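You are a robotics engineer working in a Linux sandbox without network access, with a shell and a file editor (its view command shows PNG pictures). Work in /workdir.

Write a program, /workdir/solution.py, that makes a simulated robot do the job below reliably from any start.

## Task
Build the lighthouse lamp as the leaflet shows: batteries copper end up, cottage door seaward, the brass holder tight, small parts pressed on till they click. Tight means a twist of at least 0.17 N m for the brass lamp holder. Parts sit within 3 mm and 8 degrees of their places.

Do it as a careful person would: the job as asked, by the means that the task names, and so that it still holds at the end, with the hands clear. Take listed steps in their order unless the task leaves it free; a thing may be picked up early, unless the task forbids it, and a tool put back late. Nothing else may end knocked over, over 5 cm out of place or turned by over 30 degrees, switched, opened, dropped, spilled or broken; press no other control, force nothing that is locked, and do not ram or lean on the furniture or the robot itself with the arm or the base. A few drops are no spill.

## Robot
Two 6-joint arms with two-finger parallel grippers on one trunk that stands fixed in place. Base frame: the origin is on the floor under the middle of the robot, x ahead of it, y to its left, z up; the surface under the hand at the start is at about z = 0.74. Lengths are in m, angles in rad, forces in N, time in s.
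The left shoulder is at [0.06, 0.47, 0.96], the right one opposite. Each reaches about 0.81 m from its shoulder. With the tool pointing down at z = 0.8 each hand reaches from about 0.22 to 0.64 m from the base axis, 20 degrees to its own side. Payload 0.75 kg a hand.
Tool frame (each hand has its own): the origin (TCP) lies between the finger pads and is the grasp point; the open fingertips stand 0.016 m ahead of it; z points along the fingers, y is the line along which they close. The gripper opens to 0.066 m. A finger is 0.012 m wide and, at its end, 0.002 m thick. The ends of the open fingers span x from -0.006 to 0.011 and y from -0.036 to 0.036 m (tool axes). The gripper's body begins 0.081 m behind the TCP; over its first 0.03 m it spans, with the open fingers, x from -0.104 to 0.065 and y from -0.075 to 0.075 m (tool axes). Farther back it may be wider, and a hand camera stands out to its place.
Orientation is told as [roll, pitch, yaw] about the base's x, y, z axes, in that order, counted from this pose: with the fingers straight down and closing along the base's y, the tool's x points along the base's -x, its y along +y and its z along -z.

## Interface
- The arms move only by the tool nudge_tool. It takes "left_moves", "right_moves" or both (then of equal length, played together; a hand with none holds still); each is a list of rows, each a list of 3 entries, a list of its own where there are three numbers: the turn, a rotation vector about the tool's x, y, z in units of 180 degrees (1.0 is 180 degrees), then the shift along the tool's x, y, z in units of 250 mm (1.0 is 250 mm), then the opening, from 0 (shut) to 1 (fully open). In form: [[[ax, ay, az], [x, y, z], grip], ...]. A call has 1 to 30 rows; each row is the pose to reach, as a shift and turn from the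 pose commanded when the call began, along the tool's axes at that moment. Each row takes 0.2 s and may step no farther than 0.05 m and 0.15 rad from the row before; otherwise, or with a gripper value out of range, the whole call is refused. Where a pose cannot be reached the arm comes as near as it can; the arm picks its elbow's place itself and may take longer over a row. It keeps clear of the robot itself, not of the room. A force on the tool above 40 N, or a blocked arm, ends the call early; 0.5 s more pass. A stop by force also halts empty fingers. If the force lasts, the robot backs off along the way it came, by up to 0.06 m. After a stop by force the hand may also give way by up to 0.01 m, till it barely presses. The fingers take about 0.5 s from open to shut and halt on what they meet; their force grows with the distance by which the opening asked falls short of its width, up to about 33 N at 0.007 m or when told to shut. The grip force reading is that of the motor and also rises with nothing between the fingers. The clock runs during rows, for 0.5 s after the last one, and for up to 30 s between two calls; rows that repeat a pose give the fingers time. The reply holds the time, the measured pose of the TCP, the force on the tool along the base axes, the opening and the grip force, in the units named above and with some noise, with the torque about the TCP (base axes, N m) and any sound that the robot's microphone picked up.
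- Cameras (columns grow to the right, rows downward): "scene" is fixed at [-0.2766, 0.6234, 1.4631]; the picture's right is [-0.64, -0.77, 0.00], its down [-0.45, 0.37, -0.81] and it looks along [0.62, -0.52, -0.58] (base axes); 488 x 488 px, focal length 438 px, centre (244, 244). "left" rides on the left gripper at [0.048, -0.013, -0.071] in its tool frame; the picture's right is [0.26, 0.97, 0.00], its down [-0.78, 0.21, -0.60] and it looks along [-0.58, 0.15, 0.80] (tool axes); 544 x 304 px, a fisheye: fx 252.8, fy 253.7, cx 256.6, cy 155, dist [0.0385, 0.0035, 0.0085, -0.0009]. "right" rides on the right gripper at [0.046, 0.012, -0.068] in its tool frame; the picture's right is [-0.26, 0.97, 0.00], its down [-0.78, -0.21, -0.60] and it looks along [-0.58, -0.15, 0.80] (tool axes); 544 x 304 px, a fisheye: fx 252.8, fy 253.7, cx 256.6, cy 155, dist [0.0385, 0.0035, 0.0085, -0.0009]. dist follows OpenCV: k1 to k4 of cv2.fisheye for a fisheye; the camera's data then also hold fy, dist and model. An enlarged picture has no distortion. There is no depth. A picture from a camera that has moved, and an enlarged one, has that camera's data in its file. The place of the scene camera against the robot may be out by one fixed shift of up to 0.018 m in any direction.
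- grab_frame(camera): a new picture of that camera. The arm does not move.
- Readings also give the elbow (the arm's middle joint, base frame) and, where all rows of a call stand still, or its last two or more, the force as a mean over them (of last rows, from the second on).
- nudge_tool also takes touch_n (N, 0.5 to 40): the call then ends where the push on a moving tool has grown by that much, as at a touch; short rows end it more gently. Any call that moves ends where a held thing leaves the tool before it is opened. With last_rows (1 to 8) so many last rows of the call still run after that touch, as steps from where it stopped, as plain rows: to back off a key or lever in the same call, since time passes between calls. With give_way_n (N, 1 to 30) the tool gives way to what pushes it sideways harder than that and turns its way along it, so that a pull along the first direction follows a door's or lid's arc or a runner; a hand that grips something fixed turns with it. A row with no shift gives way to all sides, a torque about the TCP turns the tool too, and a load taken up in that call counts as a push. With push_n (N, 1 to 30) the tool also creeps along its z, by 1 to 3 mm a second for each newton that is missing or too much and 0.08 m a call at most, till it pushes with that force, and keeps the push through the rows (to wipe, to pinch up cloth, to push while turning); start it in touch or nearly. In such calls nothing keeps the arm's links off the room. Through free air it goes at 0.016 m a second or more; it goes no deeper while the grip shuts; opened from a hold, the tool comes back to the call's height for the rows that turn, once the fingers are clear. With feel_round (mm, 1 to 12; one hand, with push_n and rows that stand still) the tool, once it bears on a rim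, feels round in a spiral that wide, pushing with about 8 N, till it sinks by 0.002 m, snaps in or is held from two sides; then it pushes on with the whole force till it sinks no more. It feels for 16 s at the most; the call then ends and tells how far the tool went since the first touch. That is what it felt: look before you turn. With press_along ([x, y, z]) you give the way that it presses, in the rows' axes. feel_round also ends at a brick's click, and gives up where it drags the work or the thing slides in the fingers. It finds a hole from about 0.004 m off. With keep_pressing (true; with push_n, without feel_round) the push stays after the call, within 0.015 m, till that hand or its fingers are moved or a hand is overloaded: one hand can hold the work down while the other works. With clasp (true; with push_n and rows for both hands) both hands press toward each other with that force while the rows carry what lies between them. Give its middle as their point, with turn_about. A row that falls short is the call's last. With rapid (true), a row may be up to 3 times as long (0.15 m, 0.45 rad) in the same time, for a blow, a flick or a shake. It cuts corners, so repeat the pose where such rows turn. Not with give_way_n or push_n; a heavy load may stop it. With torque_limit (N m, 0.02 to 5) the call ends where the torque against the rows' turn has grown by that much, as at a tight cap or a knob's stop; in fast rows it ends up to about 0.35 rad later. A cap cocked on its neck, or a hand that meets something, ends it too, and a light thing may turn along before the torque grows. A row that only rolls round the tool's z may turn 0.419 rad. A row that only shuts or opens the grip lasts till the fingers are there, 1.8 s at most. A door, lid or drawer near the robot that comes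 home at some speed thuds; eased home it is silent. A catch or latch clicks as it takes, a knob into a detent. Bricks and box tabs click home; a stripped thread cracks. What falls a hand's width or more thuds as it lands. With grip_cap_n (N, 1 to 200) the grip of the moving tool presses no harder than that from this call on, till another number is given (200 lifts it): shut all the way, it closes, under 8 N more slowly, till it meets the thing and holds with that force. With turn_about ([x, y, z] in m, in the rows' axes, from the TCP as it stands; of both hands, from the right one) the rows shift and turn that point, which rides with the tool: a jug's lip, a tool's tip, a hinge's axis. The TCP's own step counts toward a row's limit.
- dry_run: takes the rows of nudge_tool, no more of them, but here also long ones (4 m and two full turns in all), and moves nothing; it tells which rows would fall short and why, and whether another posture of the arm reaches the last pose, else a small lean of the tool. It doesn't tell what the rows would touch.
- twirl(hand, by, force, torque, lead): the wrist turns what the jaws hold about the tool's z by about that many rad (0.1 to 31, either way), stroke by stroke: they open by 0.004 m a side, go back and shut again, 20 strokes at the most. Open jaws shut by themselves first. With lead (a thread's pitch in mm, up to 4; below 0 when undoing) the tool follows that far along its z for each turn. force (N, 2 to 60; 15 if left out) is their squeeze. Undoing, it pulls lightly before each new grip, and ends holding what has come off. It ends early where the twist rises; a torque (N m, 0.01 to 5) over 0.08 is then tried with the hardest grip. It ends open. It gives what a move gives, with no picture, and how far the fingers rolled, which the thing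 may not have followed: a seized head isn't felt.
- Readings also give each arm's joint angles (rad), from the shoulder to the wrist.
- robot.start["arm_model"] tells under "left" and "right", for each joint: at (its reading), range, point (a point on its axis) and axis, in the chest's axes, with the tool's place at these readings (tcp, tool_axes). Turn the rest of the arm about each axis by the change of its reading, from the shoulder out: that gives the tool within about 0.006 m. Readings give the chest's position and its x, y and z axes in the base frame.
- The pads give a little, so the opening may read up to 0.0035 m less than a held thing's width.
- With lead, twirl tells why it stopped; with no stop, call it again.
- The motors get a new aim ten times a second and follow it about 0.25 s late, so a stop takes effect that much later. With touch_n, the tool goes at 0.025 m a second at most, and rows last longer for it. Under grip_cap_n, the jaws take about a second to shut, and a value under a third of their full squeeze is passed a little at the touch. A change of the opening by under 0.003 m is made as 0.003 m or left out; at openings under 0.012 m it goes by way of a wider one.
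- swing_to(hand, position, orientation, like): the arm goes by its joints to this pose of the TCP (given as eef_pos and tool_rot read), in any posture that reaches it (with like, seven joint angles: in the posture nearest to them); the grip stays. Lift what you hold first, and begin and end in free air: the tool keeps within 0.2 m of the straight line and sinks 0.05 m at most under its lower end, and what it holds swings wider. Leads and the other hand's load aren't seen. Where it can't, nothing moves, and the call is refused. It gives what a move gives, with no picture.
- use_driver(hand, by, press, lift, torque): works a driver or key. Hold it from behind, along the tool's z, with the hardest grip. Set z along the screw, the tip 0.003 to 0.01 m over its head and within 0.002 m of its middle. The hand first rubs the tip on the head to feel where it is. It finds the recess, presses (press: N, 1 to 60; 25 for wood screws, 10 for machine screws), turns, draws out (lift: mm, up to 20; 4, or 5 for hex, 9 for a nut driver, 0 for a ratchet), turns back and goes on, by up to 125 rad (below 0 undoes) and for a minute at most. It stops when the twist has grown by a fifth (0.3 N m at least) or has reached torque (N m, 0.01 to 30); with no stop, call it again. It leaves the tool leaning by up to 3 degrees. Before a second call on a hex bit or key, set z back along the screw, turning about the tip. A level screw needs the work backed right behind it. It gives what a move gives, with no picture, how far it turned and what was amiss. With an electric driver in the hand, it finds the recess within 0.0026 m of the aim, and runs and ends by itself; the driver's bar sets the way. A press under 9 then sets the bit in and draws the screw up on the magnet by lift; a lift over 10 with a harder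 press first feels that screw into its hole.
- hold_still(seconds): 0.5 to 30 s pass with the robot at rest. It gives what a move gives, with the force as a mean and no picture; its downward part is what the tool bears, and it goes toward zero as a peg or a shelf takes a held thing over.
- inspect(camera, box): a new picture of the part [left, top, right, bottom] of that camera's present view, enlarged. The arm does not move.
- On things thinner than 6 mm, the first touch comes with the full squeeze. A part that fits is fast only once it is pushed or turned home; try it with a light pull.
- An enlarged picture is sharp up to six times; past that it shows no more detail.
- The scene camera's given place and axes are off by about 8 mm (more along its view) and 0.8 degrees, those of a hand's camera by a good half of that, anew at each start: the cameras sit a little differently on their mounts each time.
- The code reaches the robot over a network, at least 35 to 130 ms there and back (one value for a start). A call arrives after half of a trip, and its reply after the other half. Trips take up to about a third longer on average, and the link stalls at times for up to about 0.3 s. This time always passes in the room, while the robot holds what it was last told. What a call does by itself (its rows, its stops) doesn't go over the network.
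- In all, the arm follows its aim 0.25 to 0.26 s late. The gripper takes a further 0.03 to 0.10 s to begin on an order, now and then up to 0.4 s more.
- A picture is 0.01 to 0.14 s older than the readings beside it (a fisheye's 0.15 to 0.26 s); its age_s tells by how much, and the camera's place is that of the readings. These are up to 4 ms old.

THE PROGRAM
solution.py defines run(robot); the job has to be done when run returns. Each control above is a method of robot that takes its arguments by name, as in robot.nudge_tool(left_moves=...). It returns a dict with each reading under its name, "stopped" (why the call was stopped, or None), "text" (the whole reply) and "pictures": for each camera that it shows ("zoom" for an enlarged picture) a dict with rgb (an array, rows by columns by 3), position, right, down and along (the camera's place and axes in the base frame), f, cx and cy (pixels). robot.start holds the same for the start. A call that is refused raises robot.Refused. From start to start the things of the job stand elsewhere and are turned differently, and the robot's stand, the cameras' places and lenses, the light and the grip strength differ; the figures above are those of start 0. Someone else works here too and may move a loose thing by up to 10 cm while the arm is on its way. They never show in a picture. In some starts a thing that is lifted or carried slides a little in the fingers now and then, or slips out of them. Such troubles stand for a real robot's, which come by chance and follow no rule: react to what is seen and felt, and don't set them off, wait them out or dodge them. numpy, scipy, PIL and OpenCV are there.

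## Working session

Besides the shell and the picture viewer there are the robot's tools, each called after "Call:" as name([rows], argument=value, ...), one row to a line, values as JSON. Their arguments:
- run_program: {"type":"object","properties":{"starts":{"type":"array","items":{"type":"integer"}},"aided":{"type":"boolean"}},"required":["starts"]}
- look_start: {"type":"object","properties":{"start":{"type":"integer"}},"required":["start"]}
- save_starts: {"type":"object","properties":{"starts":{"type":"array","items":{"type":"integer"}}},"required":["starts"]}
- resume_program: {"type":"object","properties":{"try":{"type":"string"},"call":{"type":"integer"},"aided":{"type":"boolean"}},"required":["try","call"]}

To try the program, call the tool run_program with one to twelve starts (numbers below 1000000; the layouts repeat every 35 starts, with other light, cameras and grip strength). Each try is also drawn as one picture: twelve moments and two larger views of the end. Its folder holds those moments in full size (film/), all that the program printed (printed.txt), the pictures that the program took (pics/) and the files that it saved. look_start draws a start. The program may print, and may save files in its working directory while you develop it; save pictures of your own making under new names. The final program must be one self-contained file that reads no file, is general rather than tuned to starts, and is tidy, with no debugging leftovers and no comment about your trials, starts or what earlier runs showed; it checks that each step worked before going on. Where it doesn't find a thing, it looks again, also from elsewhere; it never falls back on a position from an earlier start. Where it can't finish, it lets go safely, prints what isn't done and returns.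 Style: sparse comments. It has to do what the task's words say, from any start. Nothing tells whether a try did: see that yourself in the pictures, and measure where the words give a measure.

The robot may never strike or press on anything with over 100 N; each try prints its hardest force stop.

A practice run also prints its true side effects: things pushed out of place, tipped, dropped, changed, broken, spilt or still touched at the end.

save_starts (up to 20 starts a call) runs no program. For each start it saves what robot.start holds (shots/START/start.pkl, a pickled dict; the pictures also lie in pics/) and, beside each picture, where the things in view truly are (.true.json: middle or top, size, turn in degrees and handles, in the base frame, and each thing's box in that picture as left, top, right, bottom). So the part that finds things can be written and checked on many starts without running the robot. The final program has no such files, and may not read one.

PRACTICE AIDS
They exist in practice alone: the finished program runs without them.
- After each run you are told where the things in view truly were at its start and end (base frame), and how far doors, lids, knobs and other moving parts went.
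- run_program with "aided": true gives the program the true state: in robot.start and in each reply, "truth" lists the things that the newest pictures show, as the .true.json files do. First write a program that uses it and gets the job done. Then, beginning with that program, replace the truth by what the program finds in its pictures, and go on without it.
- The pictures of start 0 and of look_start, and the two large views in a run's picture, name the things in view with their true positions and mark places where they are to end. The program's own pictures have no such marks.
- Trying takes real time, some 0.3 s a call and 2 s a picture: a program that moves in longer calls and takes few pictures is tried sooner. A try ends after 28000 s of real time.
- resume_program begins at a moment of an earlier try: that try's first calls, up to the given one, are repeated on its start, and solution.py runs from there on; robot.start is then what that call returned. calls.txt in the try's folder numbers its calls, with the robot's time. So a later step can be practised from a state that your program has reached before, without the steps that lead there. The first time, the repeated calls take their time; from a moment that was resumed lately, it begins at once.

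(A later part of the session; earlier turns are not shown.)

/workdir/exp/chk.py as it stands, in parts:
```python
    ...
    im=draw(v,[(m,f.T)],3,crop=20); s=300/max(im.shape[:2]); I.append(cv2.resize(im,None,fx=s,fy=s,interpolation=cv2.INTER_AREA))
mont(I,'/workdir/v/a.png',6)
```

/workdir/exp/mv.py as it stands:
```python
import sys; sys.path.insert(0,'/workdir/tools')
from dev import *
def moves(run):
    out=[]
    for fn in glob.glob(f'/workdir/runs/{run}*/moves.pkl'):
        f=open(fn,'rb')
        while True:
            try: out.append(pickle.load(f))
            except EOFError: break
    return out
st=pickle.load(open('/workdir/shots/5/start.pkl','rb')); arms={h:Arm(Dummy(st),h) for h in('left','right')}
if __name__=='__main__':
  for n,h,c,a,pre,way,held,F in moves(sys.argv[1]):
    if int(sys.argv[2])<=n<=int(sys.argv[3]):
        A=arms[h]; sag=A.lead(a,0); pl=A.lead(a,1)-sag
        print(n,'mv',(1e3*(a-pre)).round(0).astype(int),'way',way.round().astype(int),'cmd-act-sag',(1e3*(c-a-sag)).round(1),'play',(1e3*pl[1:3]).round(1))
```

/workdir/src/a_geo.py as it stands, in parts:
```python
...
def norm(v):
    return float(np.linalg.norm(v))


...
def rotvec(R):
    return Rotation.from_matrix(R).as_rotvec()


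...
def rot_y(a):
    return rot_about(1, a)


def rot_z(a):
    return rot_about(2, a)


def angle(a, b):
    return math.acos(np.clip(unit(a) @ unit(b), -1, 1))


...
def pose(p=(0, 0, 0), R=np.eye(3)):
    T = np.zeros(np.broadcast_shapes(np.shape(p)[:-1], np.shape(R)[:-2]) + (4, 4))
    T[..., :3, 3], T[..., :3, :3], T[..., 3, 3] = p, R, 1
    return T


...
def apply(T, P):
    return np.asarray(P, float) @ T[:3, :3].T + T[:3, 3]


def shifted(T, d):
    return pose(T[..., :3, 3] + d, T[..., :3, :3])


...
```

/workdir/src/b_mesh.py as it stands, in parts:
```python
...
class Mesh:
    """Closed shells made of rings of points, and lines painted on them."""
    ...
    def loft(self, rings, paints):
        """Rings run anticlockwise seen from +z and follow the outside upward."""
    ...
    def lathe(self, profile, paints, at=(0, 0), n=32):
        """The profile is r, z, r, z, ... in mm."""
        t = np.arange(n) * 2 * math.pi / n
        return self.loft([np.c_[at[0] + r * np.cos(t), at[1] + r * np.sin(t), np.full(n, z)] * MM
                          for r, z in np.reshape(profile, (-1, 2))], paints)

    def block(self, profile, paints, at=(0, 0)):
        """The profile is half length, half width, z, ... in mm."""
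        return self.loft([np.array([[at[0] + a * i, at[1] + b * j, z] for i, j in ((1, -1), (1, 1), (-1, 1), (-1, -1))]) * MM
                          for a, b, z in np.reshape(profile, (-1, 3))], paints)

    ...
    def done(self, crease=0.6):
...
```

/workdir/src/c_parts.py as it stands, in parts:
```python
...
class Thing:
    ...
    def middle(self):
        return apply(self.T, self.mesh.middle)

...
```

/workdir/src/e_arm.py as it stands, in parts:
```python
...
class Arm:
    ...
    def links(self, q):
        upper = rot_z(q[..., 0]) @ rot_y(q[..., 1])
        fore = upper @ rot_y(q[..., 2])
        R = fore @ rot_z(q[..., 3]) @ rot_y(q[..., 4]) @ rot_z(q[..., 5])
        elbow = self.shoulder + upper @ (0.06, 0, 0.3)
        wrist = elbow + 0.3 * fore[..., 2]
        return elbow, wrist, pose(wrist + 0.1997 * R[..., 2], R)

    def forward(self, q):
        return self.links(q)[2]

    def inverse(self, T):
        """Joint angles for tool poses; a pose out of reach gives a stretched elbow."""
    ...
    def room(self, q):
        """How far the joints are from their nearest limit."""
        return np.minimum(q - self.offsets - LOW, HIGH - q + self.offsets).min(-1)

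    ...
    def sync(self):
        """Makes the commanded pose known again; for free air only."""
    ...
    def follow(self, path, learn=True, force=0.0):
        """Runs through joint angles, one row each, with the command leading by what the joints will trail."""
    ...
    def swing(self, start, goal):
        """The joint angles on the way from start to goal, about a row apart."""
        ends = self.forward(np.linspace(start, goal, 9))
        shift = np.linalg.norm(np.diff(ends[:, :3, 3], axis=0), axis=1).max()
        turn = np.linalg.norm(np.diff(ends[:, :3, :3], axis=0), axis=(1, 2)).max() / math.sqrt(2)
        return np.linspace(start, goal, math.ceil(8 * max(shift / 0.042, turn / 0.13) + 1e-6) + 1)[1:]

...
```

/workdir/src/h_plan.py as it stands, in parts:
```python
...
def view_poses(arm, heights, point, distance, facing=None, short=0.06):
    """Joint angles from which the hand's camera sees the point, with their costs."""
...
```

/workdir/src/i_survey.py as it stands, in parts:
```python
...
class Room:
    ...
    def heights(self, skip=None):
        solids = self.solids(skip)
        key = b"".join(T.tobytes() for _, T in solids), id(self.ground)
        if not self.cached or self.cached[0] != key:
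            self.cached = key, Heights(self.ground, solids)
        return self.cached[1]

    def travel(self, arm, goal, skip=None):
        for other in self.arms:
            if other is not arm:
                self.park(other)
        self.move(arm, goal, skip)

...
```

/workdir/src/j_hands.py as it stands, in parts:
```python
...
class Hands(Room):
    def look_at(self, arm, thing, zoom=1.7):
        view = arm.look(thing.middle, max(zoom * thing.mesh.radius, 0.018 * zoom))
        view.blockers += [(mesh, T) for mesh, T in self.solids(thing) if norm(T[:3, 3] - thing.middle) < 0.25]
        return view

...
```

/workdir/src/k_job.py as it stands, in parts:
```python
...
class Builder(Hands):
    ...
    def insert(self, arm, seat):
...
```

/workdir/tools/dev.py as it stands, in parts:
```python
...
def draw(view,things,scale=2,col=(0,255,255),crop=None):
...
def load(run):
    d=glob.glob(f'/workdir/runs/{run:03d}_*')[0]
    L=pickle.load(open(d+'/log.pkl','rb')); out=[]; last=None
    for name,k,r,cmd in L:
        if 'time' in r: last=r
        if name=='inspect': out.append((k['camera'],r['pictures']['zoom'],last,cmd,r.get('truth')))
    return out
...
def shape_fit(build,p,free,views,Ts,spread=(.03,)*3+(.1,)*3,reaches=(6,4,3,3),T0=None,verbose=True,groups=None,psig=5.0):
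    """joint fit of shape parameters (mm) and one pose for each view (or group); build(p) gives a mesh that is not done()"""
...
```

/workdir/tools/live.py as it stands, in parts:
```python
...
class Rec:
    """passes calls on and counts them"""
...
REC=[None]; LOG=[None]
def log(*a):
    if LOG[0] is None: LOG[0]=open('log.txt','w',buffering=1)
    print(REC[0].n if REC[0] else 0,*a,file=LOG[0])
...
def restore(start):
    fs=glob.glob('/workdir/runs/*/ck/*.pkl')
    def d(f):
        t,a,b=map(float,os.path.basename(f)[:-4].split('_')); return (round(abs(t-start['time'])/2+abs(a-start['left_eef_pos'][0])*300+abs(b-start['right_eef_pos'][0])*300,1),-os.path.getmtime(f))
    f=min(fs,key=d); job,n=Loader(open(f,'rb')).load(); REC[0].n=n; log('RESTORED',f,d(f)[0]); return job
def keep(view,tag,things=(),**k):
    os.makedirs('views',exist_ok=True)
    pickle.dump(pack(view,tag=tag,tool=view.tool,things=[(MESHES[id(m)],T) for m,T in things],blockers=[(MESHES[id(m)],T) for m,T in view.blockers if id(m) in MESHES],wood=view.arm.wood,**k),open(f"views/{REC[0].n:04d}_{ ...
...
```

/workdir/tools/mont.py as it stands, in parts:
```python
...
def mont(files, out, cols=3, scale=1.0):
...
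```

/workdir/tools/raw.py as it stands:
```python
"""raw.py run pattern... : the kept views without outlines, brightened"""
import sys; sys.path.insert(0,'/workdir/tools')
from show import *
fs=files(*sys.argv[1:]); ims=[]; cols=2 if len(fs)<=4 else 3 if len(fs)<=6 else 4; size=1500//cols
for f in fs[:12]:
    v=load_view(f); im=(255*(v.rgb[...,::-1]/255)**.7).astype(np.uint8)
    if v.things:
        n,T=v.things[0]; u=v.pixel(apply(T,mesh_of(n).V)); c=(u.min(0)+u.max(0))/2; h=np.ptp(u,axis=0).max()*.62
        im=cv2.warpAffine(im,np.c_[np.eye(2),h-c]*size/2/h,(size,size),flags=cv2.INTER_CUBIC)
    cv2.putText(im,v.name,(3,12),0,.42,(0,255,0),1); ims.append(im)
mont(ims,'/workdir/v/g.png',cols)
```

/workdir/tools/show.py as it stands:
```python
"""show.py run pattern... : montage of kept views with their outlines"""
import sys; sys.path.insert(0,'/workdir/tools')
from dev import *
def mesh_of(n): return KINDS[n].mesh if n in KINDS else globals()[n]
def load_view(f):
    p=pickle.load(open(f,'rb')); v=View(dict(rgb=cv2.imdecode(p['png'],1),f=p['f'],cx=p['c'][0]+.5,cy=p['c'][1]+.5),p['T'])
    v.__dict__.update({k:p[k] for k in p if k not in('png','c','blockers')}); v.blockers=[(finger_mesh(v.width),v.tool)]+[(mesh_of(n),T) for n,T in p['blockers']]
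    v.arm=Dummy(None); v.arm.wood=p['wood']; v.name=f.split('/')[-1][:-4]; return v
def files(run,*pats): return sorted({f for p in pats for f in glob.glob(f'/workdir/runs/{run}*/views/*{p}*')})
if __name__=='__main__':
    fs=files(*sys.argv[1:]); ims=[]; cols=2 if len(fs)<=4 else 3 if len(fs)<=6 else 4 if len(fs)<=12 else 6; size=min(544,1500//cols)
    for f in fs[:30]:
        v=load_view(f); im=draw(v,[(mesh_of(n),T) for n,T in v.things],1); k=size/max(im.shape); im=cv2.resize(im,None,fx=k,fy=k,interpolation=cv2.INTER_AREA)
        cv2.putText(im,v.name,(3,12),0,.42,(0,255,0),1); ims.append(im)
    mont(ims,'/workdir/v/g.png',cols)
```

View /workdir/v/g.png

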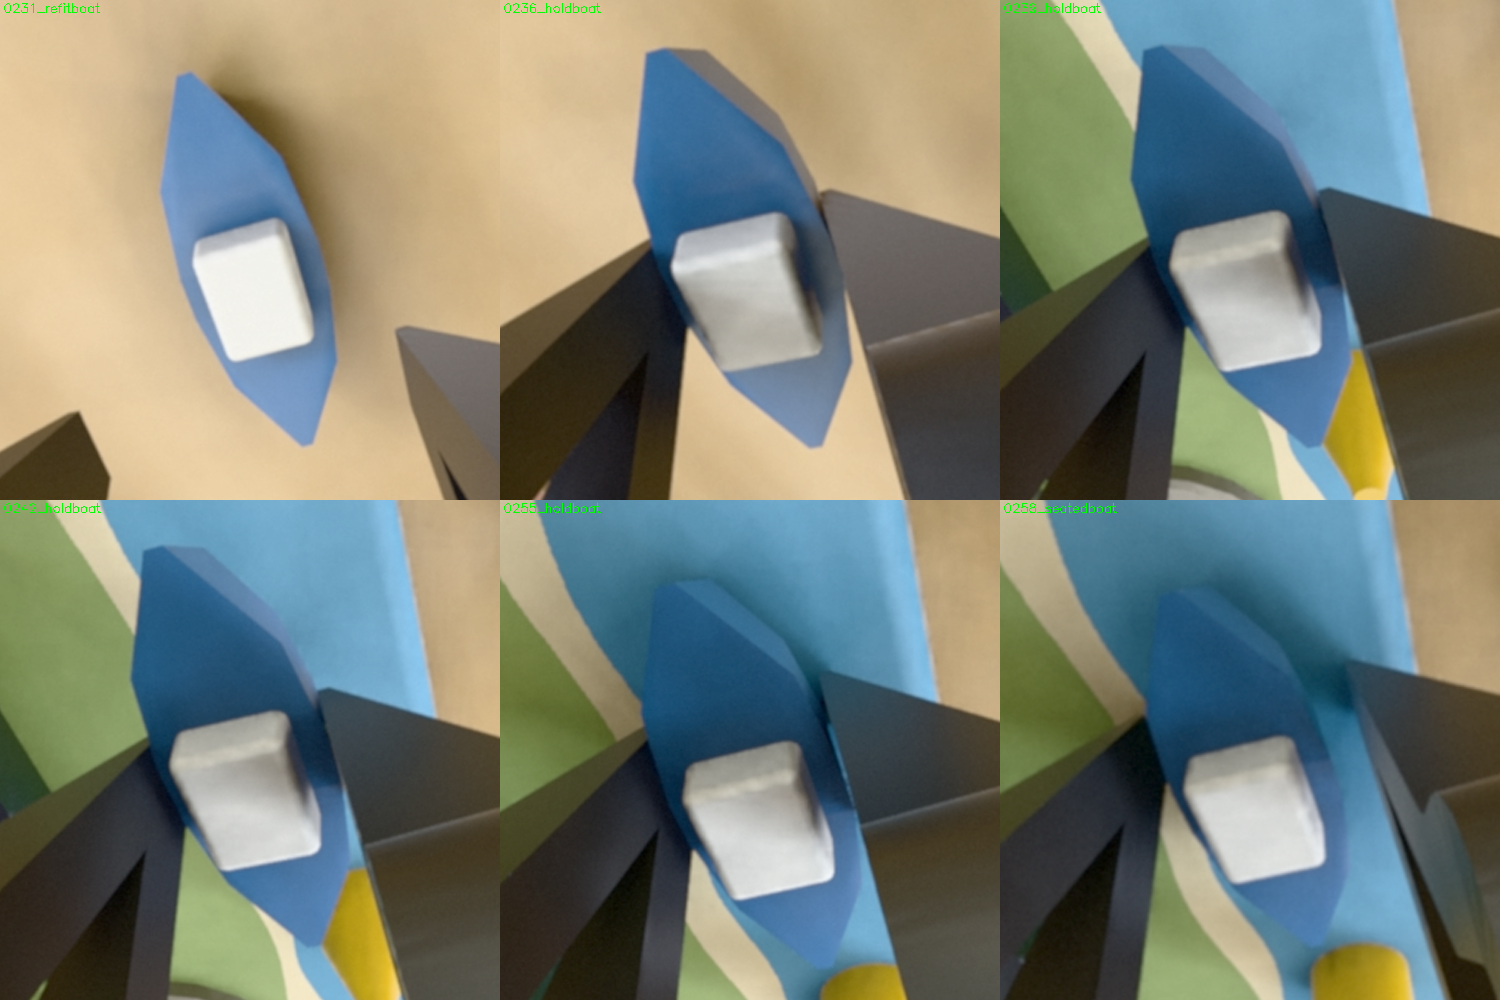

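```bash
cd /workdir; cat > solution.py <<'E'
import sys; sys.path.insert(0,'/workdir/tools')
from live import *
def run(robot):
    REC[0]=rb=Rec(robot); job=restore(robot.start)
    for name in ('boat','holder','finial','bulb','chimney','dome','gallery','glass','ring 59','ring 43'):
        th=[t for t in job.loose if t.kind.name==name][0]; arm=job.arms[int(th.middle[1]<0)]
        opts=np.vstack([view_poses(arm,job.heights(),th.middle,d,short=.05)[0] for d in (.135,.16,.2)])
        C=arm.forward(opts)@arm.mount; S=th.middle-C[:,:3,3]; D=np.linalg.norm(S,axis=1); S/=D[:,None]
        ch=[np.argmax(S[:,2]-3*D)]
        while len(ch)<5: ch.append(np.argmax(np.linalg.norm(S[:,None]-S[ch],axis=2).min(1)-3*D))
        for k in sorted(ch,key=lambda k:opts[k,5]):
            try: job.travel(arm,opts[k])
            except Trouble as e: log(e); continue
            v=job.look_at(arm,th,1.5); keep(v,'shape '+name,[(th.mesh,th.T)])
E
```

```text
(no output)
```

Call:
resume_program(try="018_start5", call=82)

```text
start 5: the program ran to its end; ended at 459 s after 135 calls; force stops 0; side effects: none; picture: runs/024_start5/film.png
truly, at the start (base frame, m): tower ring middle [0.578, 0.216, 0.754], turned -131.0 degrees; tower ring middle [0.378, 0.156, 0.754], turned -157.0 degrees; tower ring middle [0.583, 0.453, 0.754], turned 66.0 degrees; tower ring middle [0.587, 0.07, 0.754], turned 157.0 degrees; tower ring middle [0.41, 0.391, 0.754], turned -137.0 degrees; night light battery middle [0.609, -0.176, 0.765], turned 6.0 degrees; night light battery middle [0.624, -0.037, 0.765], turned -112.0 degrees; night light battery middle [0.491, -0.137, 0.765], turned 5.0 degrees; lighthouse gallery middle [0.419, 0.28, 0.749], turned -107.0 degrees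; lantern glass middle [0.577, 0.358, 0.767], turned 84.0 degrees; lantern dome middle [0.279, 0.259, 0.759], turned -160.0 degrees; toy cottage middle [0.312, -0.139, 0.769], turned 87.0 degrees; cottage roof middle [0.534, -0.438, 0.758], turned 163.0 degrees; brass lamp holder middle [0.356, -0.051, 0.751], turned 97.0 degrees; night light bulb middle [0.578, -0.062, 0.748], turned 15.0 degrees; brass finial middle [0.25, 0.052, 0.747], turned 131.0 degrees
truly, at the end (base frame, m): tower ring middle [0.578, 0.216, 0.754], turned -131.0 degrees; tower ring middle [0.378, 0.156, 0.754], turned -157.0 degrees; tower ring middle [0.583, 0.453, 0.754], turned 66.0 degrees; tower ring middle [0.587, 0.07, 0.754], turned 157.0 degrees; tower ring middle [0.41, 0.391, 0.754], turned -137.0 degrees; night light battery middle [0.609, -0.176, 0.765], turned 6.0 degrees; night light battery middle [0.624, -0.037, 0.765], turned -112.0 degrees; night light battery middle [0.491, -0.137, 0.765], turned 5.0 degrees; lighthouse gallery middle [0.419, 0.28, 0.749], turned -107.0 degrees; lantern glass middle [0.577, 0.358, 0.767], turned 84.0 degrees; lantern dome middle [0.279, 0.259, 0.759], turned -160.0 degrees; toy cottage middle [0.312, -0.139, 0.769], turned 87.0 degrees; cottage roof middle [0.534, -0.438, 0.758], turned 163.0 degrees; brass lamp holder middle [0.342, 0.023, 0.751], turned 97.0 degrees; night light bulb middle [0.578, -0.062, 0.748], turned 15.0 degrees; brass finial middle [0.25, 0.052, 0.747], turned 131.0 degrees
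```

```bash
cd /workdir; cat runs/024*/log.txt | head; ls runs/024*/views | wc -l; sed -i 's/size=1500\/\/cols/cols=5 if len(fs)>12 else cols; size=1500\/\/cols/; s/fs\[:12\]/fs[:25]/' tools/raw.py; python3 tools/raw.py 024 boat holder finial bulb chimney
```

```text
82 RESTORED /workdir/runs/018_start5/ck/156.1_0.431_0.247.pkl 0.1
107    REPLY nudge_tool None left hand out of reach, approached as far as the arm can: row 23 (row 23: the arm would meet the robot's body; short by 0.008 m and 0.017 rad)
109    REPLY nudge_tool None left hand out of reach, approached as far as the arm can: row 13 (row 13: the arm would meet the robot's body; short by 0.01 m and 0.175 rad)
116    REPLY nudge_tool None left hand out of reach, approached as far as the arm can: row 4 (row 4: joint 4, 6 at its end (1 is at the shoulder); short by 0.01 m and 0.122 rad)
118    REPLY nudge_tool None left hand out of reach, approached as far as the arm can: row 1 (row 1: joint 4, 6 at its end (1 is at the shoulder); short by 0.006 m and 0.14 rad)
150    REPLY nudge_tool None left hand out of reach, approached as far as the arm can: row 10 (row 10: the arm would meet the robot's body; short by 0.018 m and 0.087 rad)
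156    REPLY nudge_tool None left hand out of reach, approached as far as the arm can: row 7 (row 7: joint 5 at its end (1 is at the shoulder); short by 0.006 m and 0.017 rad)
158    REPLY nudge_tool None left hand out of reach, approached as far as the arm can: row 1 (row 1: joint 5 at its end (1 is at the shoulder); short by 0.043 m and 0.122 rad)
161    REPLY nudge_tool None left hand out of reach, approached as far as the arm can: row 2 (row 2: joint 5 at its end (1 is at the shoulder); short by 0.008 m and 0.052 rad)
164    REPLY nudge_tool None left hand out of reach, approached as far as the arm can: row 4 (row 4: joint 5 at its end (1 is at the shoulder); short by 0.009 m and 0.035 rad)
50
```

View /workdir/v/g.png

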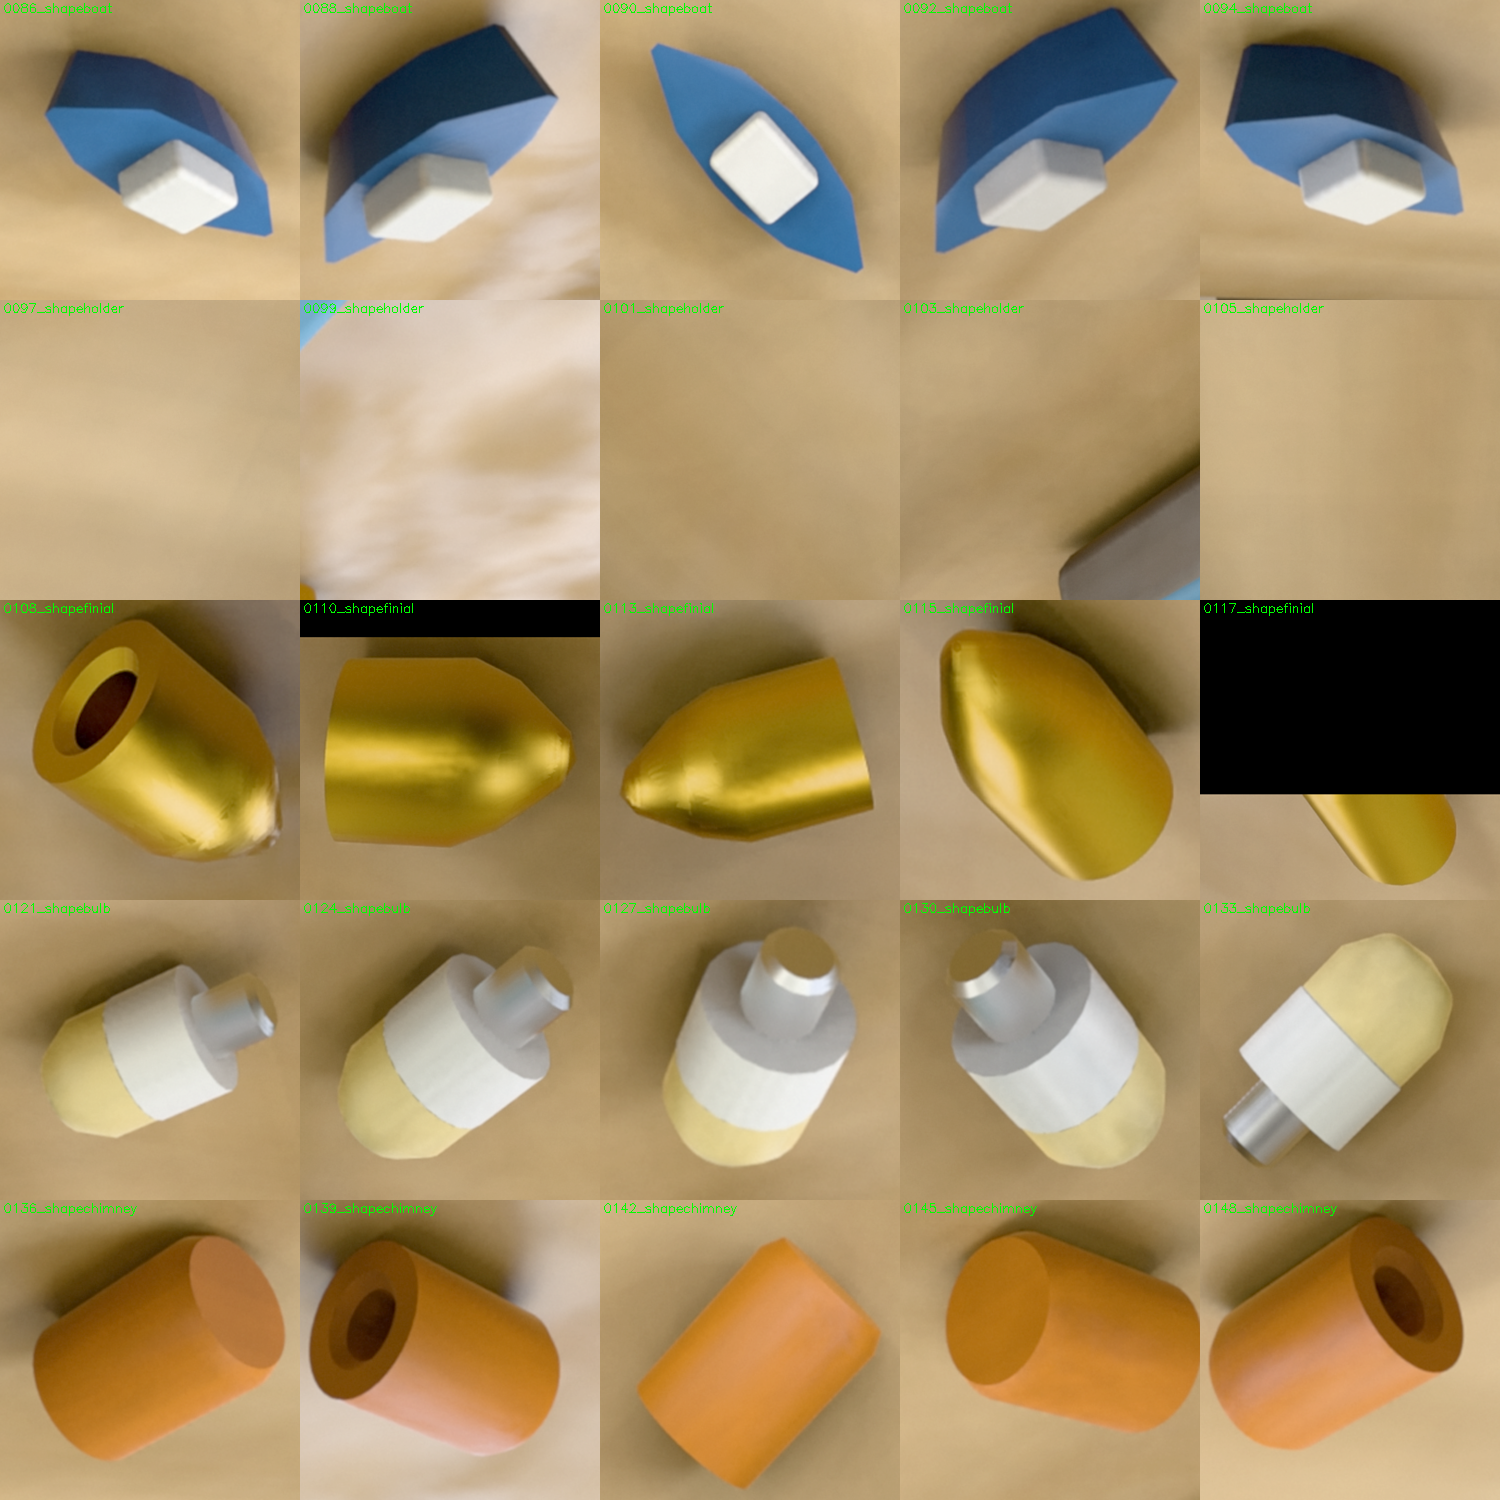

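```bash
cd /workdir; python3 tools/raw.py 024 dome gallery glass ring; cat > exp/sh2.py <<'E'
import sys; sys.path.insert(0,'/workdir/tools')
from show import *
def fit(name,build,p,fixed=(),skip=(),run='024',pat=None,reaches=(16,10,6,4,3,3),ims=None):
    V=[load_view(f) for f in files(run,pat or 'shape'+name.replace(' ',''))]; V=[v for v in V if v.name[:4] not in skip]
    T=V[0].things[0][1]; free=[k for k in p if k not in fixed]
    p,Ts=shape_fit(build,p,free,V,[T]*len(V),(.003,.003,.002,.02,.02,.1),reaches,groups=[0]*len(V),verbose=False)
    T=Ts[0]; p,Ts=shape_fit(build,p,free,V,[T]*len(V),(.0003,)*3+(.003,)*3,(6,4,3,3))
    m=build(p).done(); print(name,'low',((apply(T,m.V)[:,2].min()-TABLE)*1e3).round(2),'tilt',np.degrees(angle(T[:3,2],UP)).round(1),[round(Fit(v,m,t,[.001]*3+[.01]*3,(3,)).score,2) for v,t in zip(V,Ts)])
    if ims is not None: ims+=[cv2.resize(draw(v,[(m,t)],1,crop=10),(300,300),interpolation=cv2.INTER_AREA) for v,t in zip(V,Ts)]
def boat(p):
    def plan(z,k):
        h=[(p['a'],p['e']),(p['c'],p['b']),(0,p['w']),(-p['c'],p['b']),(-p['a'],p['e'])]; h=h+[(-x,-y) for x,y in h]
        return np.array([[x*k,y*k,z] for x,y in h])*MM
    m=Mesh().loft([plan(0,0),plan(0,p['k']/10),plan(p['h'],1),plan(p['h'],0)],'blue')
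    return m.block([0,0,p['h']-.1,p['l'],p['m'],p['h']-.1,p['l'],p['m'],p['t'],0,0,p['t']],'white')
L=lambda prof,pa: Mesh().lathe(prof,pa,n=32)
if __name__=='__main__':
    ims=[]
    fit('boat',boat,dict(a=31,e=1,c=15.5,b=9.3,w=11,k=10,h=14,l=9,m=6.3,t=22),ims=ims)
    fit('finial',lambda p:L([0,9,p['h'],9,p['h'],p['cz'],p['c'],0,p['r'],0,p['r'],p['z1'],p['r2'],p['z2'],p['r3'],p['z3'],0,p['z3']],'brass'),dict(h=3.3,cz=1.2,c=4.5,r=7,z1=11,r2=5,z2=16,r3=1.5,z3=20),skip=('0117',),ims=ims)
    fit('bulb',lambda p:L([0,0,p['c'],0,p['s'],p['cz'],p['s'],p['z0'],p['r'],p['z0'],p['r'],p['z1'],p['r'],p['z2'],p['r3'],p['z3'],p['r4'],p['z4'],0,p['z4']],['white']*5+['cream']*4),dict(c=3.2,s=4,cz=.8,z0=8,r=8,z1=17,z2=24,r3=5.5,z3=28.5,r4=1,z4=30),ims=ims)
    fit('chimney',lambda p:L([0,0,p['r'],0,p['r'],p['z'],0,p['z']],'copper'),dict(r=7,z=18.4),ims=ims)
    mont(ims,'/workdir/v/a.png',5)
E
python3 exp/sh2.py
```

```text
rms 0.529 a=30.47 e=1.01 c=16.94 b=8.97 w=11.44 k=7.93 h=14.24 l=8.68 m=6.76 t=20.81
boat low -0.87 tilt 0.5 [0.79, 0.79, 0.88, 0.8, 0.84]
rms 0.522 h=3.43 cz=1.22 c=4.69 r=7.03 z1=10.80 r2=5.46 z2=15.10 r3=0.91 z3=20.47
finial low -0.97 tilt 88.9 [0.93, 0.52, 0.85, 0.87]
rms 0.509 c=2.95 s=4.03 cz=1.02 z0=7.97 r=7.99 z1=17.80 z2=23.71 r3=5.32 z3=28.47 r4=2.34 z4=29.76
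bulb low -0.19 tilt 89.8 [0.93, 0.89, 0.95, 0.95, 0.8]
rms 0.368 r=7.51 z=19.16
chimney low -0.47 tilt 90.1 [0.83, 0.89, 0.81, 0.78, 0.87]
```

View /workdir/v/g.png

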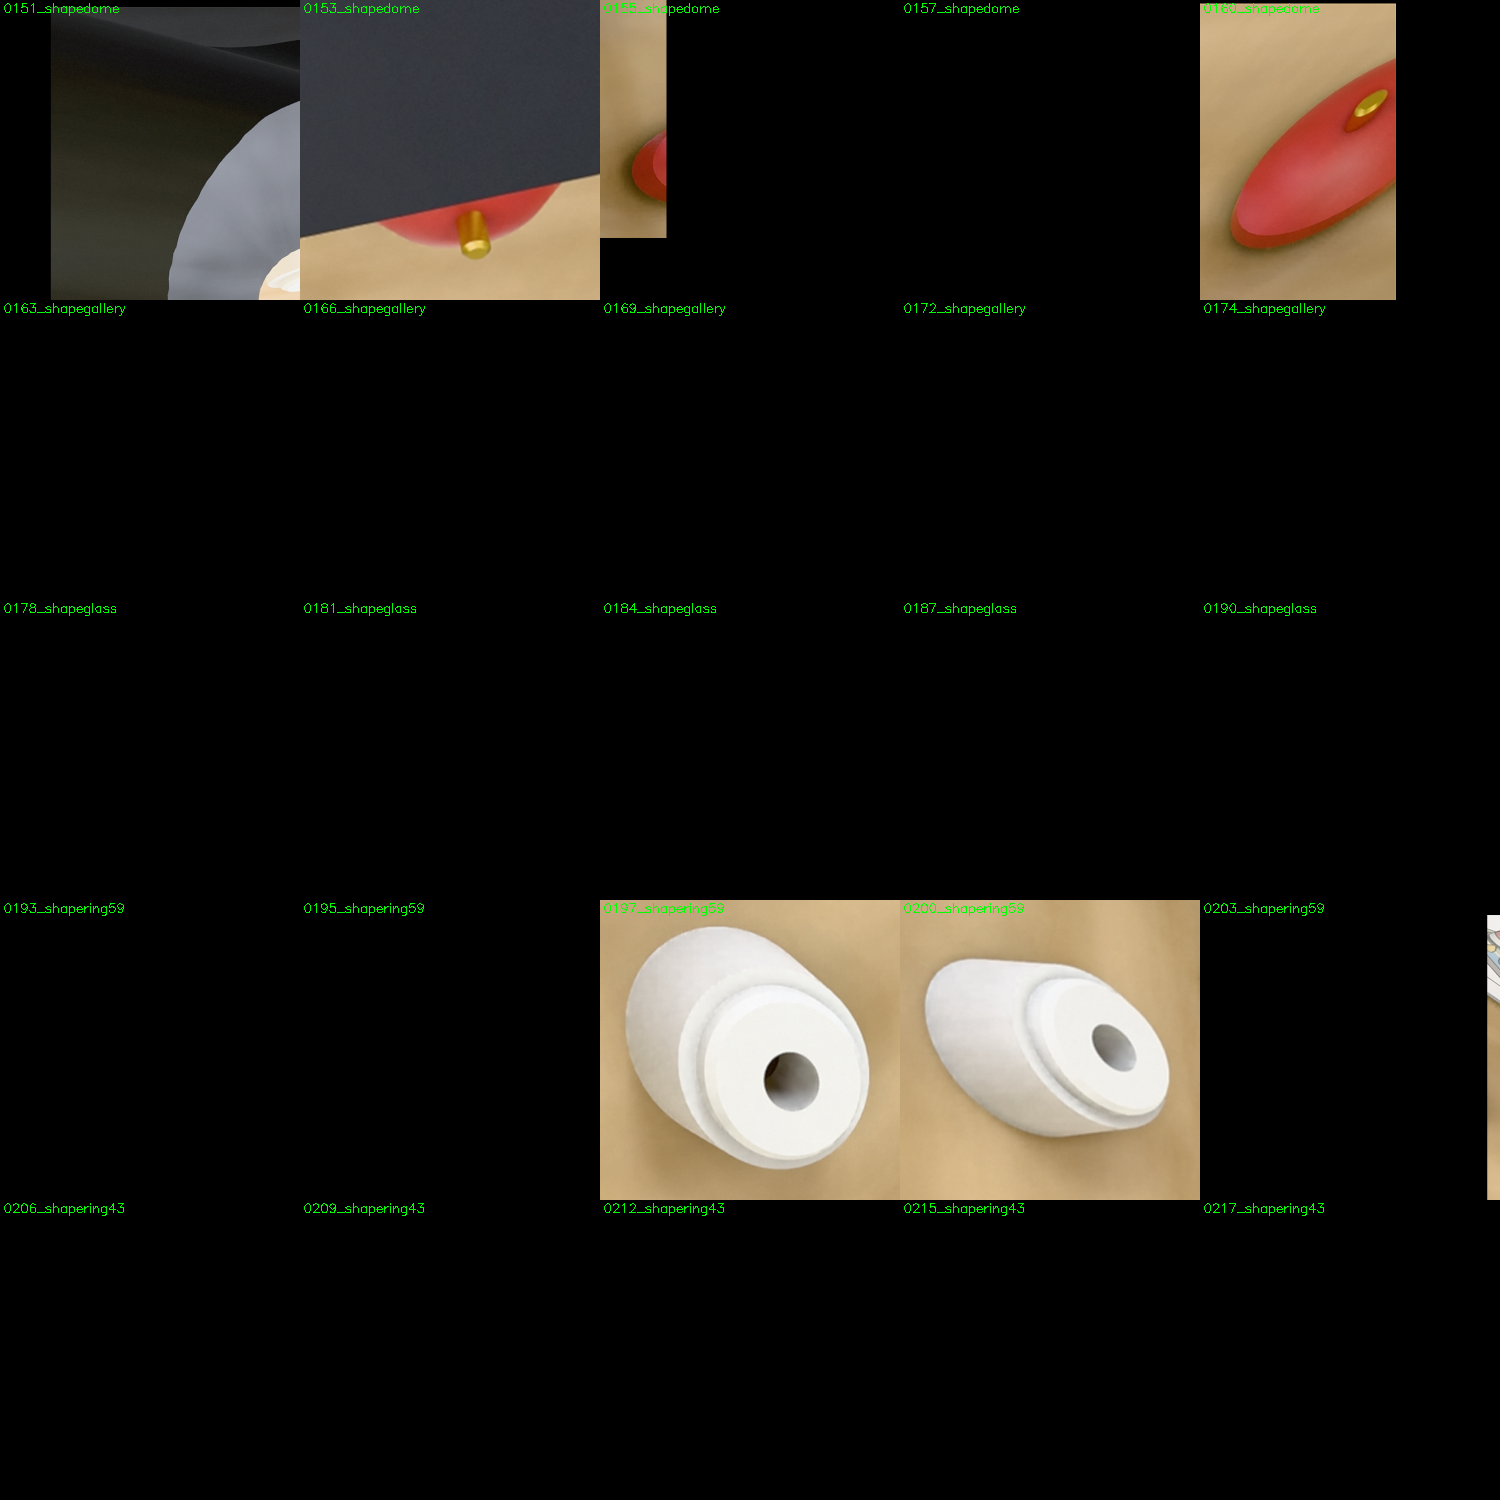

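```bash
cd /workdir; grep -a REPLY runs/024*/log.txt | cut -c1-190 | tail -n +9; python3 - <<'E'
import sys; sys.path.insert(0,'/workdir/exp')
from mv import *
for n,h,c,a,pre,way,held,F in moves('024'):
    if 106<=n<=118 or 149<=n<=156:
        A=arms[h]; e,w,T=A.links(a); print(n,h,'cmd',c.round(2),'act',a.round(2),'tcp',T[:3,3].round(3),'z',T[:3,2].round(2),'x',T[:3,0].round(2),'wrist',w.round(2))
E
```

```text
164    REPLY nudge_tool None left hand out of reach, approached as far as the arm can: row 4 (row 4: joint 5 at its end (1 is at the shoulder); short by 0.009 m and 0.035 rad)
167    REPLY nudge_tool None left hand out of reach, approached as far as the arm can: row 24 (row 24: joint 5 at its end (1 is at the shoulder); short by 0.037 m and 0.087 rad)
170    REPLY nudge_tool None left hand out of reach, approached as far as the arm can: row 3 (row 3: joint 6 at its end (1 is at the shoulder); short by 0.014 m and 0.087 rad)
171    REPLY nudge_tool None left hand out of reach, approached as far as the arm can: row 6 (row 6: the arm would meet the robot's body; short by 0.006 m and 0.035 rad)
173    REPLY nudge_tool None left hand out of reach, approached as far as the arm can: row 7 (row 7: joint 6 at its end (1 is at the shoulder); short by 0.007 m and 0.052 rad)
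175    REPLY nudge_tool None left hand out of reach, approached as far as the arm can: row 1 (row 1: joint 6 at its end (1 is at the shoulder); short by 0.021 m and 0.105 rad)
176    REPLY nudge_tool None left hand out of reach, approached as far as the arm can: row 9 (row 9: the arm would meet the robot's body; short by 0.005 m and 0.07 rad)
179    REPLY nudge_tool None left hand out of reach, approached as far as the arm can: row 1 (row 1: the arm would meet the robot's body; short by 0.036 m and 0.14 rad)
180    REPLY nudge_tool None left hand out of reach, approached as far as the arm can: row 1 (row 1: the arm would meet the robot's body; short by 0.013 m and 0.122 rad)
182    REPLY nudge_tool None left hand out of reach, approached as far as the arm can: row 1 (row 1: the arm would meet the robot's body; short by 0.021 m and 0.14 rad)
183    REPLY nudge_tool None left hand out of reach, approached as far as the arm can: row 1 (row 1: the arm would meet the robot's body; short by 0.022 m and 0.122 rad)
185    REPLY nudge_tool None left hand out of reach, approached as far as the arm can: row 8 (row 8: joint 6 at its end (1 is at the shoulder); short by 0.014 m and 0.087 rad)
186    REPLY nudge_tool None left hand out of reach, approached as far as the arm can: row 8 (row 8: the arm would meet the robot's body; short by 0.018 m and 0.087 rad)
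189    REPLY nudge_tool None left hand out of reach, approached as far as the arm can: row 9 (row 9: the arm would meet the robot's body; short by 0.034 m and 0.105 rad)
191    REPLY nudge_tool None left hand out of reach, approached as far as the arm can: row 4 (row 4: joint 5, 6 at its end (1 is at the shoulder); short by 0.016 m and 0.087 rad)
198    REPLY nudge_tool None left hand out of reach, approached as far as the arm can: row 7 (row 7: joint 5 at its end (1 is at the shoulder); short by 0.021 m and 0.07 rad)
199    REPLY nudge_tool None left hand out of reach, approached as far as the arm can: row 2 (row 2: joint 5 at its end (1 is at the shoulder); short by 0.025 m and 0.07 rad)
201    REPLY nudge_tool None left hand out of reach, approached as far as the arm can: row 1 (row 1: joint 5 at its end (1 is at the shoulder); short by 0.028 m and 0.122 rad)
204    REPLY nudge_tool None left hand out of reach, approached as far as the arm can: row 6 (row 6: joint 5 at its end (1 is at the shoulder); short by 0.009 m and 0.035 rad)
205    REPLY nudge_tool None left hand out of reach, approached as far as the arm can: row 1 (row 1: joint 5 at its end (1 is at the shoulder); short by 0.006 m and 0.052 rad)
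207    REPLY nudge_tool None left hand out of reach, approached as far as the arm can: row 1 (row 1: joint 5 at its end (1 is at the shoulder); short by 0.028 m and 0.14 rad)
208    REPLY nudge_tool None left hand out of reach, approached as far as the arm can: row 1 (row 1: joint 5 at its end (1 is at the shoulder); short by 0.011 m and 0.052 rad)
210    REPLY nudge_tool None left hand out of reach, approached as far as the arm can: row 2 (row 2: joint 5 at its end (1 is at the shoulder); short by 0.028 m and 0.14 rad)
211    REPLY nudge_tool None left hand out of reach, approached as far as the arm can: row 1 (row 1: joint 5 at its end (1 is at the shoulder); short by 0.013 m and 0.07 rad)
213    REPLY nudge_tool None left hand out of reach, approached as far as the arm can: row 10 (row 10: the arm would meet the robot's body; short by 0.011 m and 0.07 rad)
214    REPLY nudge_tool None left hand out of reach, approached as far as the arm can: row 25 (row 25: the arm would meet the robot's body; short by 0.026 m and 0.017 rad)
216    REPLY nudge_tool None left hand out of reach, approached as far as the arm can: row 7 (row 7: the arm would meet the robot's body; short by 0.008 m and 0.035 rad)
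106 right cmd [-0.61 -0.44  2.03 -0.02  1.58 -0.7 ] act [-0.6  -0.43  2.03 -0.02  1.58 -0.69] tcp [ 0.241 -0.598  1.049] z [-0.04  0.   -1.  ] x [-0.99 -0.1   0.04] wrist [ 0.25 -0.6   1.25]
107 left cmd [-1.29  0.99  0.95  0.24  1.64 -2.64] act [-1.27  0.97  1.01  0.24  1.62 -2.6 ] tcp [0.243 0.032 0.789] z [ 0.1   0.47 -0.87] x [-0.26 -0.84 -0.48] wrist [ 0.22 -0.06  0.96]
109 left cmd [-1.48  0.53  2.    1.18  0.7  -2.21] act [-1.38  0.61  1.75  0.88  0.97 -2.33] tcp [0.268 0.064 0.804] z [ 0.62  0.09 -0.78] x [-0.72 -0.33 -0.62] wrist [0.14 0.05 0.96]
112 left cmd [-1.29  0.48  1.84  0.47  0.65  1.75] act [-1.2   0.5   1.76  0.46  0.79  1.32] tcp [0.283 0.067 0.816] z [ 0.34 -0.02 -0.94] x [0.9  0.3  0.32] wrist [0.21 0.07 1.  ]
114 left cmd [-0.83  0.51  2.09 -1.45  0.58  2.27] act [-0.87  0.4   2.31 -2.39  0.45  2.73] tcp [0.291 0.104 0.801] z [ 0.2  -0.7  -0.69] x [-0.21  0.66 -0.72] wrist [0.25 0.24 0.94]
116 left cmd [-0.92  1.1   0.81 -0.44  1.77  2.53] act [-0.93  0.38  2.38 -3.06  0.54  3.06] tcp [0.315 0.113 0.819] z [ 0.44 -0.67 -0.6 ] x [-0.37  0.48 -0.8 ] wrist [0.23 0.25 0.94]
149 right cmd [-0.61 -0.44  2.03 -0.02  1.58 -0.7 ] act [-0.6  -0.43  2.03 -0.02  1.58 -0.7 ] tcp [ 0.24  -0.598  1.049] z [-0.04  0.   -1.  ] x [-0.99 -0.1   0.04] wrist [ 0.25 -0.6   1.25]
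150 left cmd [-0.93  0.56  1.72  0.17  1.34 -2.85] act [-1.49  0.5   1.79 -0.17  1.73 -2.4 ] tcp [0.049 0.198 0.872] z [-0.22  0.74 -0.63] x [-0.64 -0.6  -0.48] wrist [0.09 0.05 1.  ]
152 left cmd [-1.41  0.27  2.45  1.04  0.82 -2.58] act [-1.8  -0.28  2.41  0.08  1.11 -1.38] tcp [0.026 0.264 0.906] z [ 0.09  0.08 -0.99] x [-0.89  0.45 -0.04] wrist [0.01 0.25 1.1 ]
154 left cmd [-0.87  0.39  2.    0.14  1.06  0.34] act [-1.39  0.33  2.01 -0.22  1.55  0.81] tcp [0.06  0.23  0.873] z [-0.33  0.62 -0.72] x [0.58 0.73 0.36] wrist [0.13 0.11 1.02]
156 left cmd [-0.38  0.6   1.76 -0.43  1.37  2.71] act [-1.71  0.12  1.95 -0.47  2.19  1.34] tcp [-0.04   0.295  1.035] z [-0.24  0.9  -0.36] x [ 0.96  0.18 -0.2 ] wrist [0.01 0.12 1.11]
```

```bash
cd /workdir; cat > solution.py <<'E'
import sys; sys.path.insert(0,'/workdir/tools')
from live import *
def run(robot):
    a=Arm(robot,'left'); b=Arm(robot,'right'); a.sync(); b.sync(); rng=np.random.default_rng(0); out=[]
    b.follow(b.swing(b.joints,b.inverse(pose([.25,-.6,1.05],DOWN_TOOL))))
    a.follow(a.swing(a.joints,a.inverse(pose([.36,.2,.95],rot_z(-.5)@DOWN_TOOL))))
    q0=a.inverse(a.command); t=time.time()
    while len(out)<260:
        T=pose([rng.uniform(.1,.34),rng.uniform(-.12,.62),rng.uniform(.75,.86) if rng.random()<.7 else rng.uniform(.86,1.1)],rot_z(rng.uniform(-3.14,3.14))@rot_y(rng.uniform(-.9,.9))@DOWN_TOOL)
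        q=a.inverse(T)
        if a.room(q)<.03: continue
        up=a.inverse(shifted(T,np.array([.08,0,.08])))
        if a.room(up)<.03 or np.abs(up-q).max()>1.2: continue
        Q=np.vstack([np.linspace(q0,up,13)[1:],np.linspace(up,q,19)[1:]])
        S=[inv(a.command)@X for X in a.forward(Q)]
        try: r=robot.dry_run(left_moves=[[(rotvec(X[:3,:3])/math.pi).tolist(),(X[:3,3]/.25).tolist(),1.] for X in S])
        except robot.Refused as e: r={'text':'REFUSED '+str(e)}
        out.append((Q,r['text']))
    log(time.time()-t,r.keys()); pickle.dump(out,open('log.pkl','wb'))
E
```

```text
(no output)
```

Call:
run_program(starts=[5])

```text
start 5: the program crashed; ended at 6 s after 3 calls; force stops 0; side effects: none; picture: runs/025_start5/film.png
truly, at the start (base frame, m): tower ring middle [0.578, 0.216, 0.754], turned -131.0 degrees; tower ring middle [0.378, 0.156, 0.754], turned -157.0 degrees; tower ring middle [0.583, 0.453, 0.754], turned 66.0 degrees; tower ring middle [0.587, 0.07, 0.754], turned 157.0 degrees; tower ring middle [0.41, 0.391, 0.754], turned -137.0 degrees; night light battery middle [0.609, -0.176, 0.765], turned 6.0 degrees; night light battery middle [0.624, -0.037, 0.765], turned -112.0 degrees; night light battery middle [0.491, -0.137, 0.765], turned 5.0 degrees; lighthouse gallery middle [0.419, 0.28, 0.749], turned -107.0 degrees; lantern glass middle [0.577, 0.358, 0.767], turned 84.0 degrees; lantern dome middle [0.279, 0.259, 0.759], turned -160.0 degrees; toy cottage middle [0.312, -0.139, 0.769], turned 87.0 degrees; cottage roof middle [0.534, -0.438, 0.758], turned 163.0 degrees; brass lamp holder middle [0.356, -0.051, 0.751], turned 97.0 degrees; night light bulb middle [0.578, -0.062, 0.748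], turned 15.0 degrees; brass finial middle [0.25, 0.052, 0.747], turned 131.0 degrees
truly, at the end (base frame, m): tower ring middle [0.578, 0.216, 0.754], turned -131.0 degrees; tower ring middle [0.378, 0.156, 0.754], turned -157.0 degrees; tower ring middle [0.583, 0.453, 0.754], turned 66.0 degrees; tower ring middle [0.587, 0.07, 0.754], turned 157.0 degrees; tower ring middle [0.41, 0.391, 0.754], turned -137.0 degrees; night light battery middle [0.624, -0.037, 0.765], turned -112.0 degrees; night light battery middle [0.491, -0.137, 0.765], turned 5.0 degrees; lighthouse gallery middle [0.419, 0.28, 0.749], turned -107.0 degrees; lantern glass middle [0.577, 0.358, 0.767], turned 84.0 degrees; lantern dome middle [0.279, 0.259, 0.759], turned -160.0 degrees; toy cottage middle [0.312, -0.139, 0.769], turned 87.0 degrees; cottage roof middle [0.534, -0.438, 0.758], turned 163.0 degrees; brass lamp holder middle [0.356, -0.051, 0.751], turned 97.0 degrees; night light bulb middle [0.578, -0.062, 0.748], turned 15.0 degrees; brass finial middle [0.25, 0.052, 0.747], turned 131.0 degrees; toy buoy middle [0.44, -0.16, 0.748], turned 1.0 degrees
Traceback (most recent call last):
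  File "solution.py", line 5, in run
    b.follow(b.swing(b.joints,b.inverse(pose([.25,-.6,1.05],DOWN_TOOL))))
    ~~~~~~~~^^^^^^^^^^^^^^^^^^^^^^^^^^^^^^^^^^^^^^^^^^^^^^^^^^^^^^^^^^^^^
  File "/workdir/src/e_arm.py", line 136, in follow
    if not self.send(commands + commands[-1:] * 3):
           ~~~~~~~~~^^^^^^^^^^^^^^^^^^^^^^^^^^^^^^
  File "/workdir/tools/live.py", line 56, in g
    if after: after(r,pre,*a,**k)
              ~~~~~^^^^^^^^^^^^^^
  File "hooks.py", line 29, in _send
    if isinstance(o,Kind): return ('kind',o.name)
                                               ^^
AttributeError: 'NoneType' object has no attribute 'n'
```

```bash
cd /workdir; cat runs/025*/log.txt; python3 -c "
import pickle
o=pickle.load(open('runs/025_start5/log.pkl','rb'))
for Q,t in o[:14]: print(t[:330])
print(sum('body' in t for Q,t in o))"
```

```text
cat: 'runs/025*/log.txt': No such file or directory
Traceback (most recent call last):
  File "<string>", line 3, in <module>
    o=pickle.load(open('runs/025_start5/log.pkl','rb'))
                  ~~~~^^^^^^^^^^^^^^^^^^^^^^^^^^^^^^^^
FileNotFoundError: [Errno 2] No such file or directory: 'runs/025_start5/log.pkl'
```

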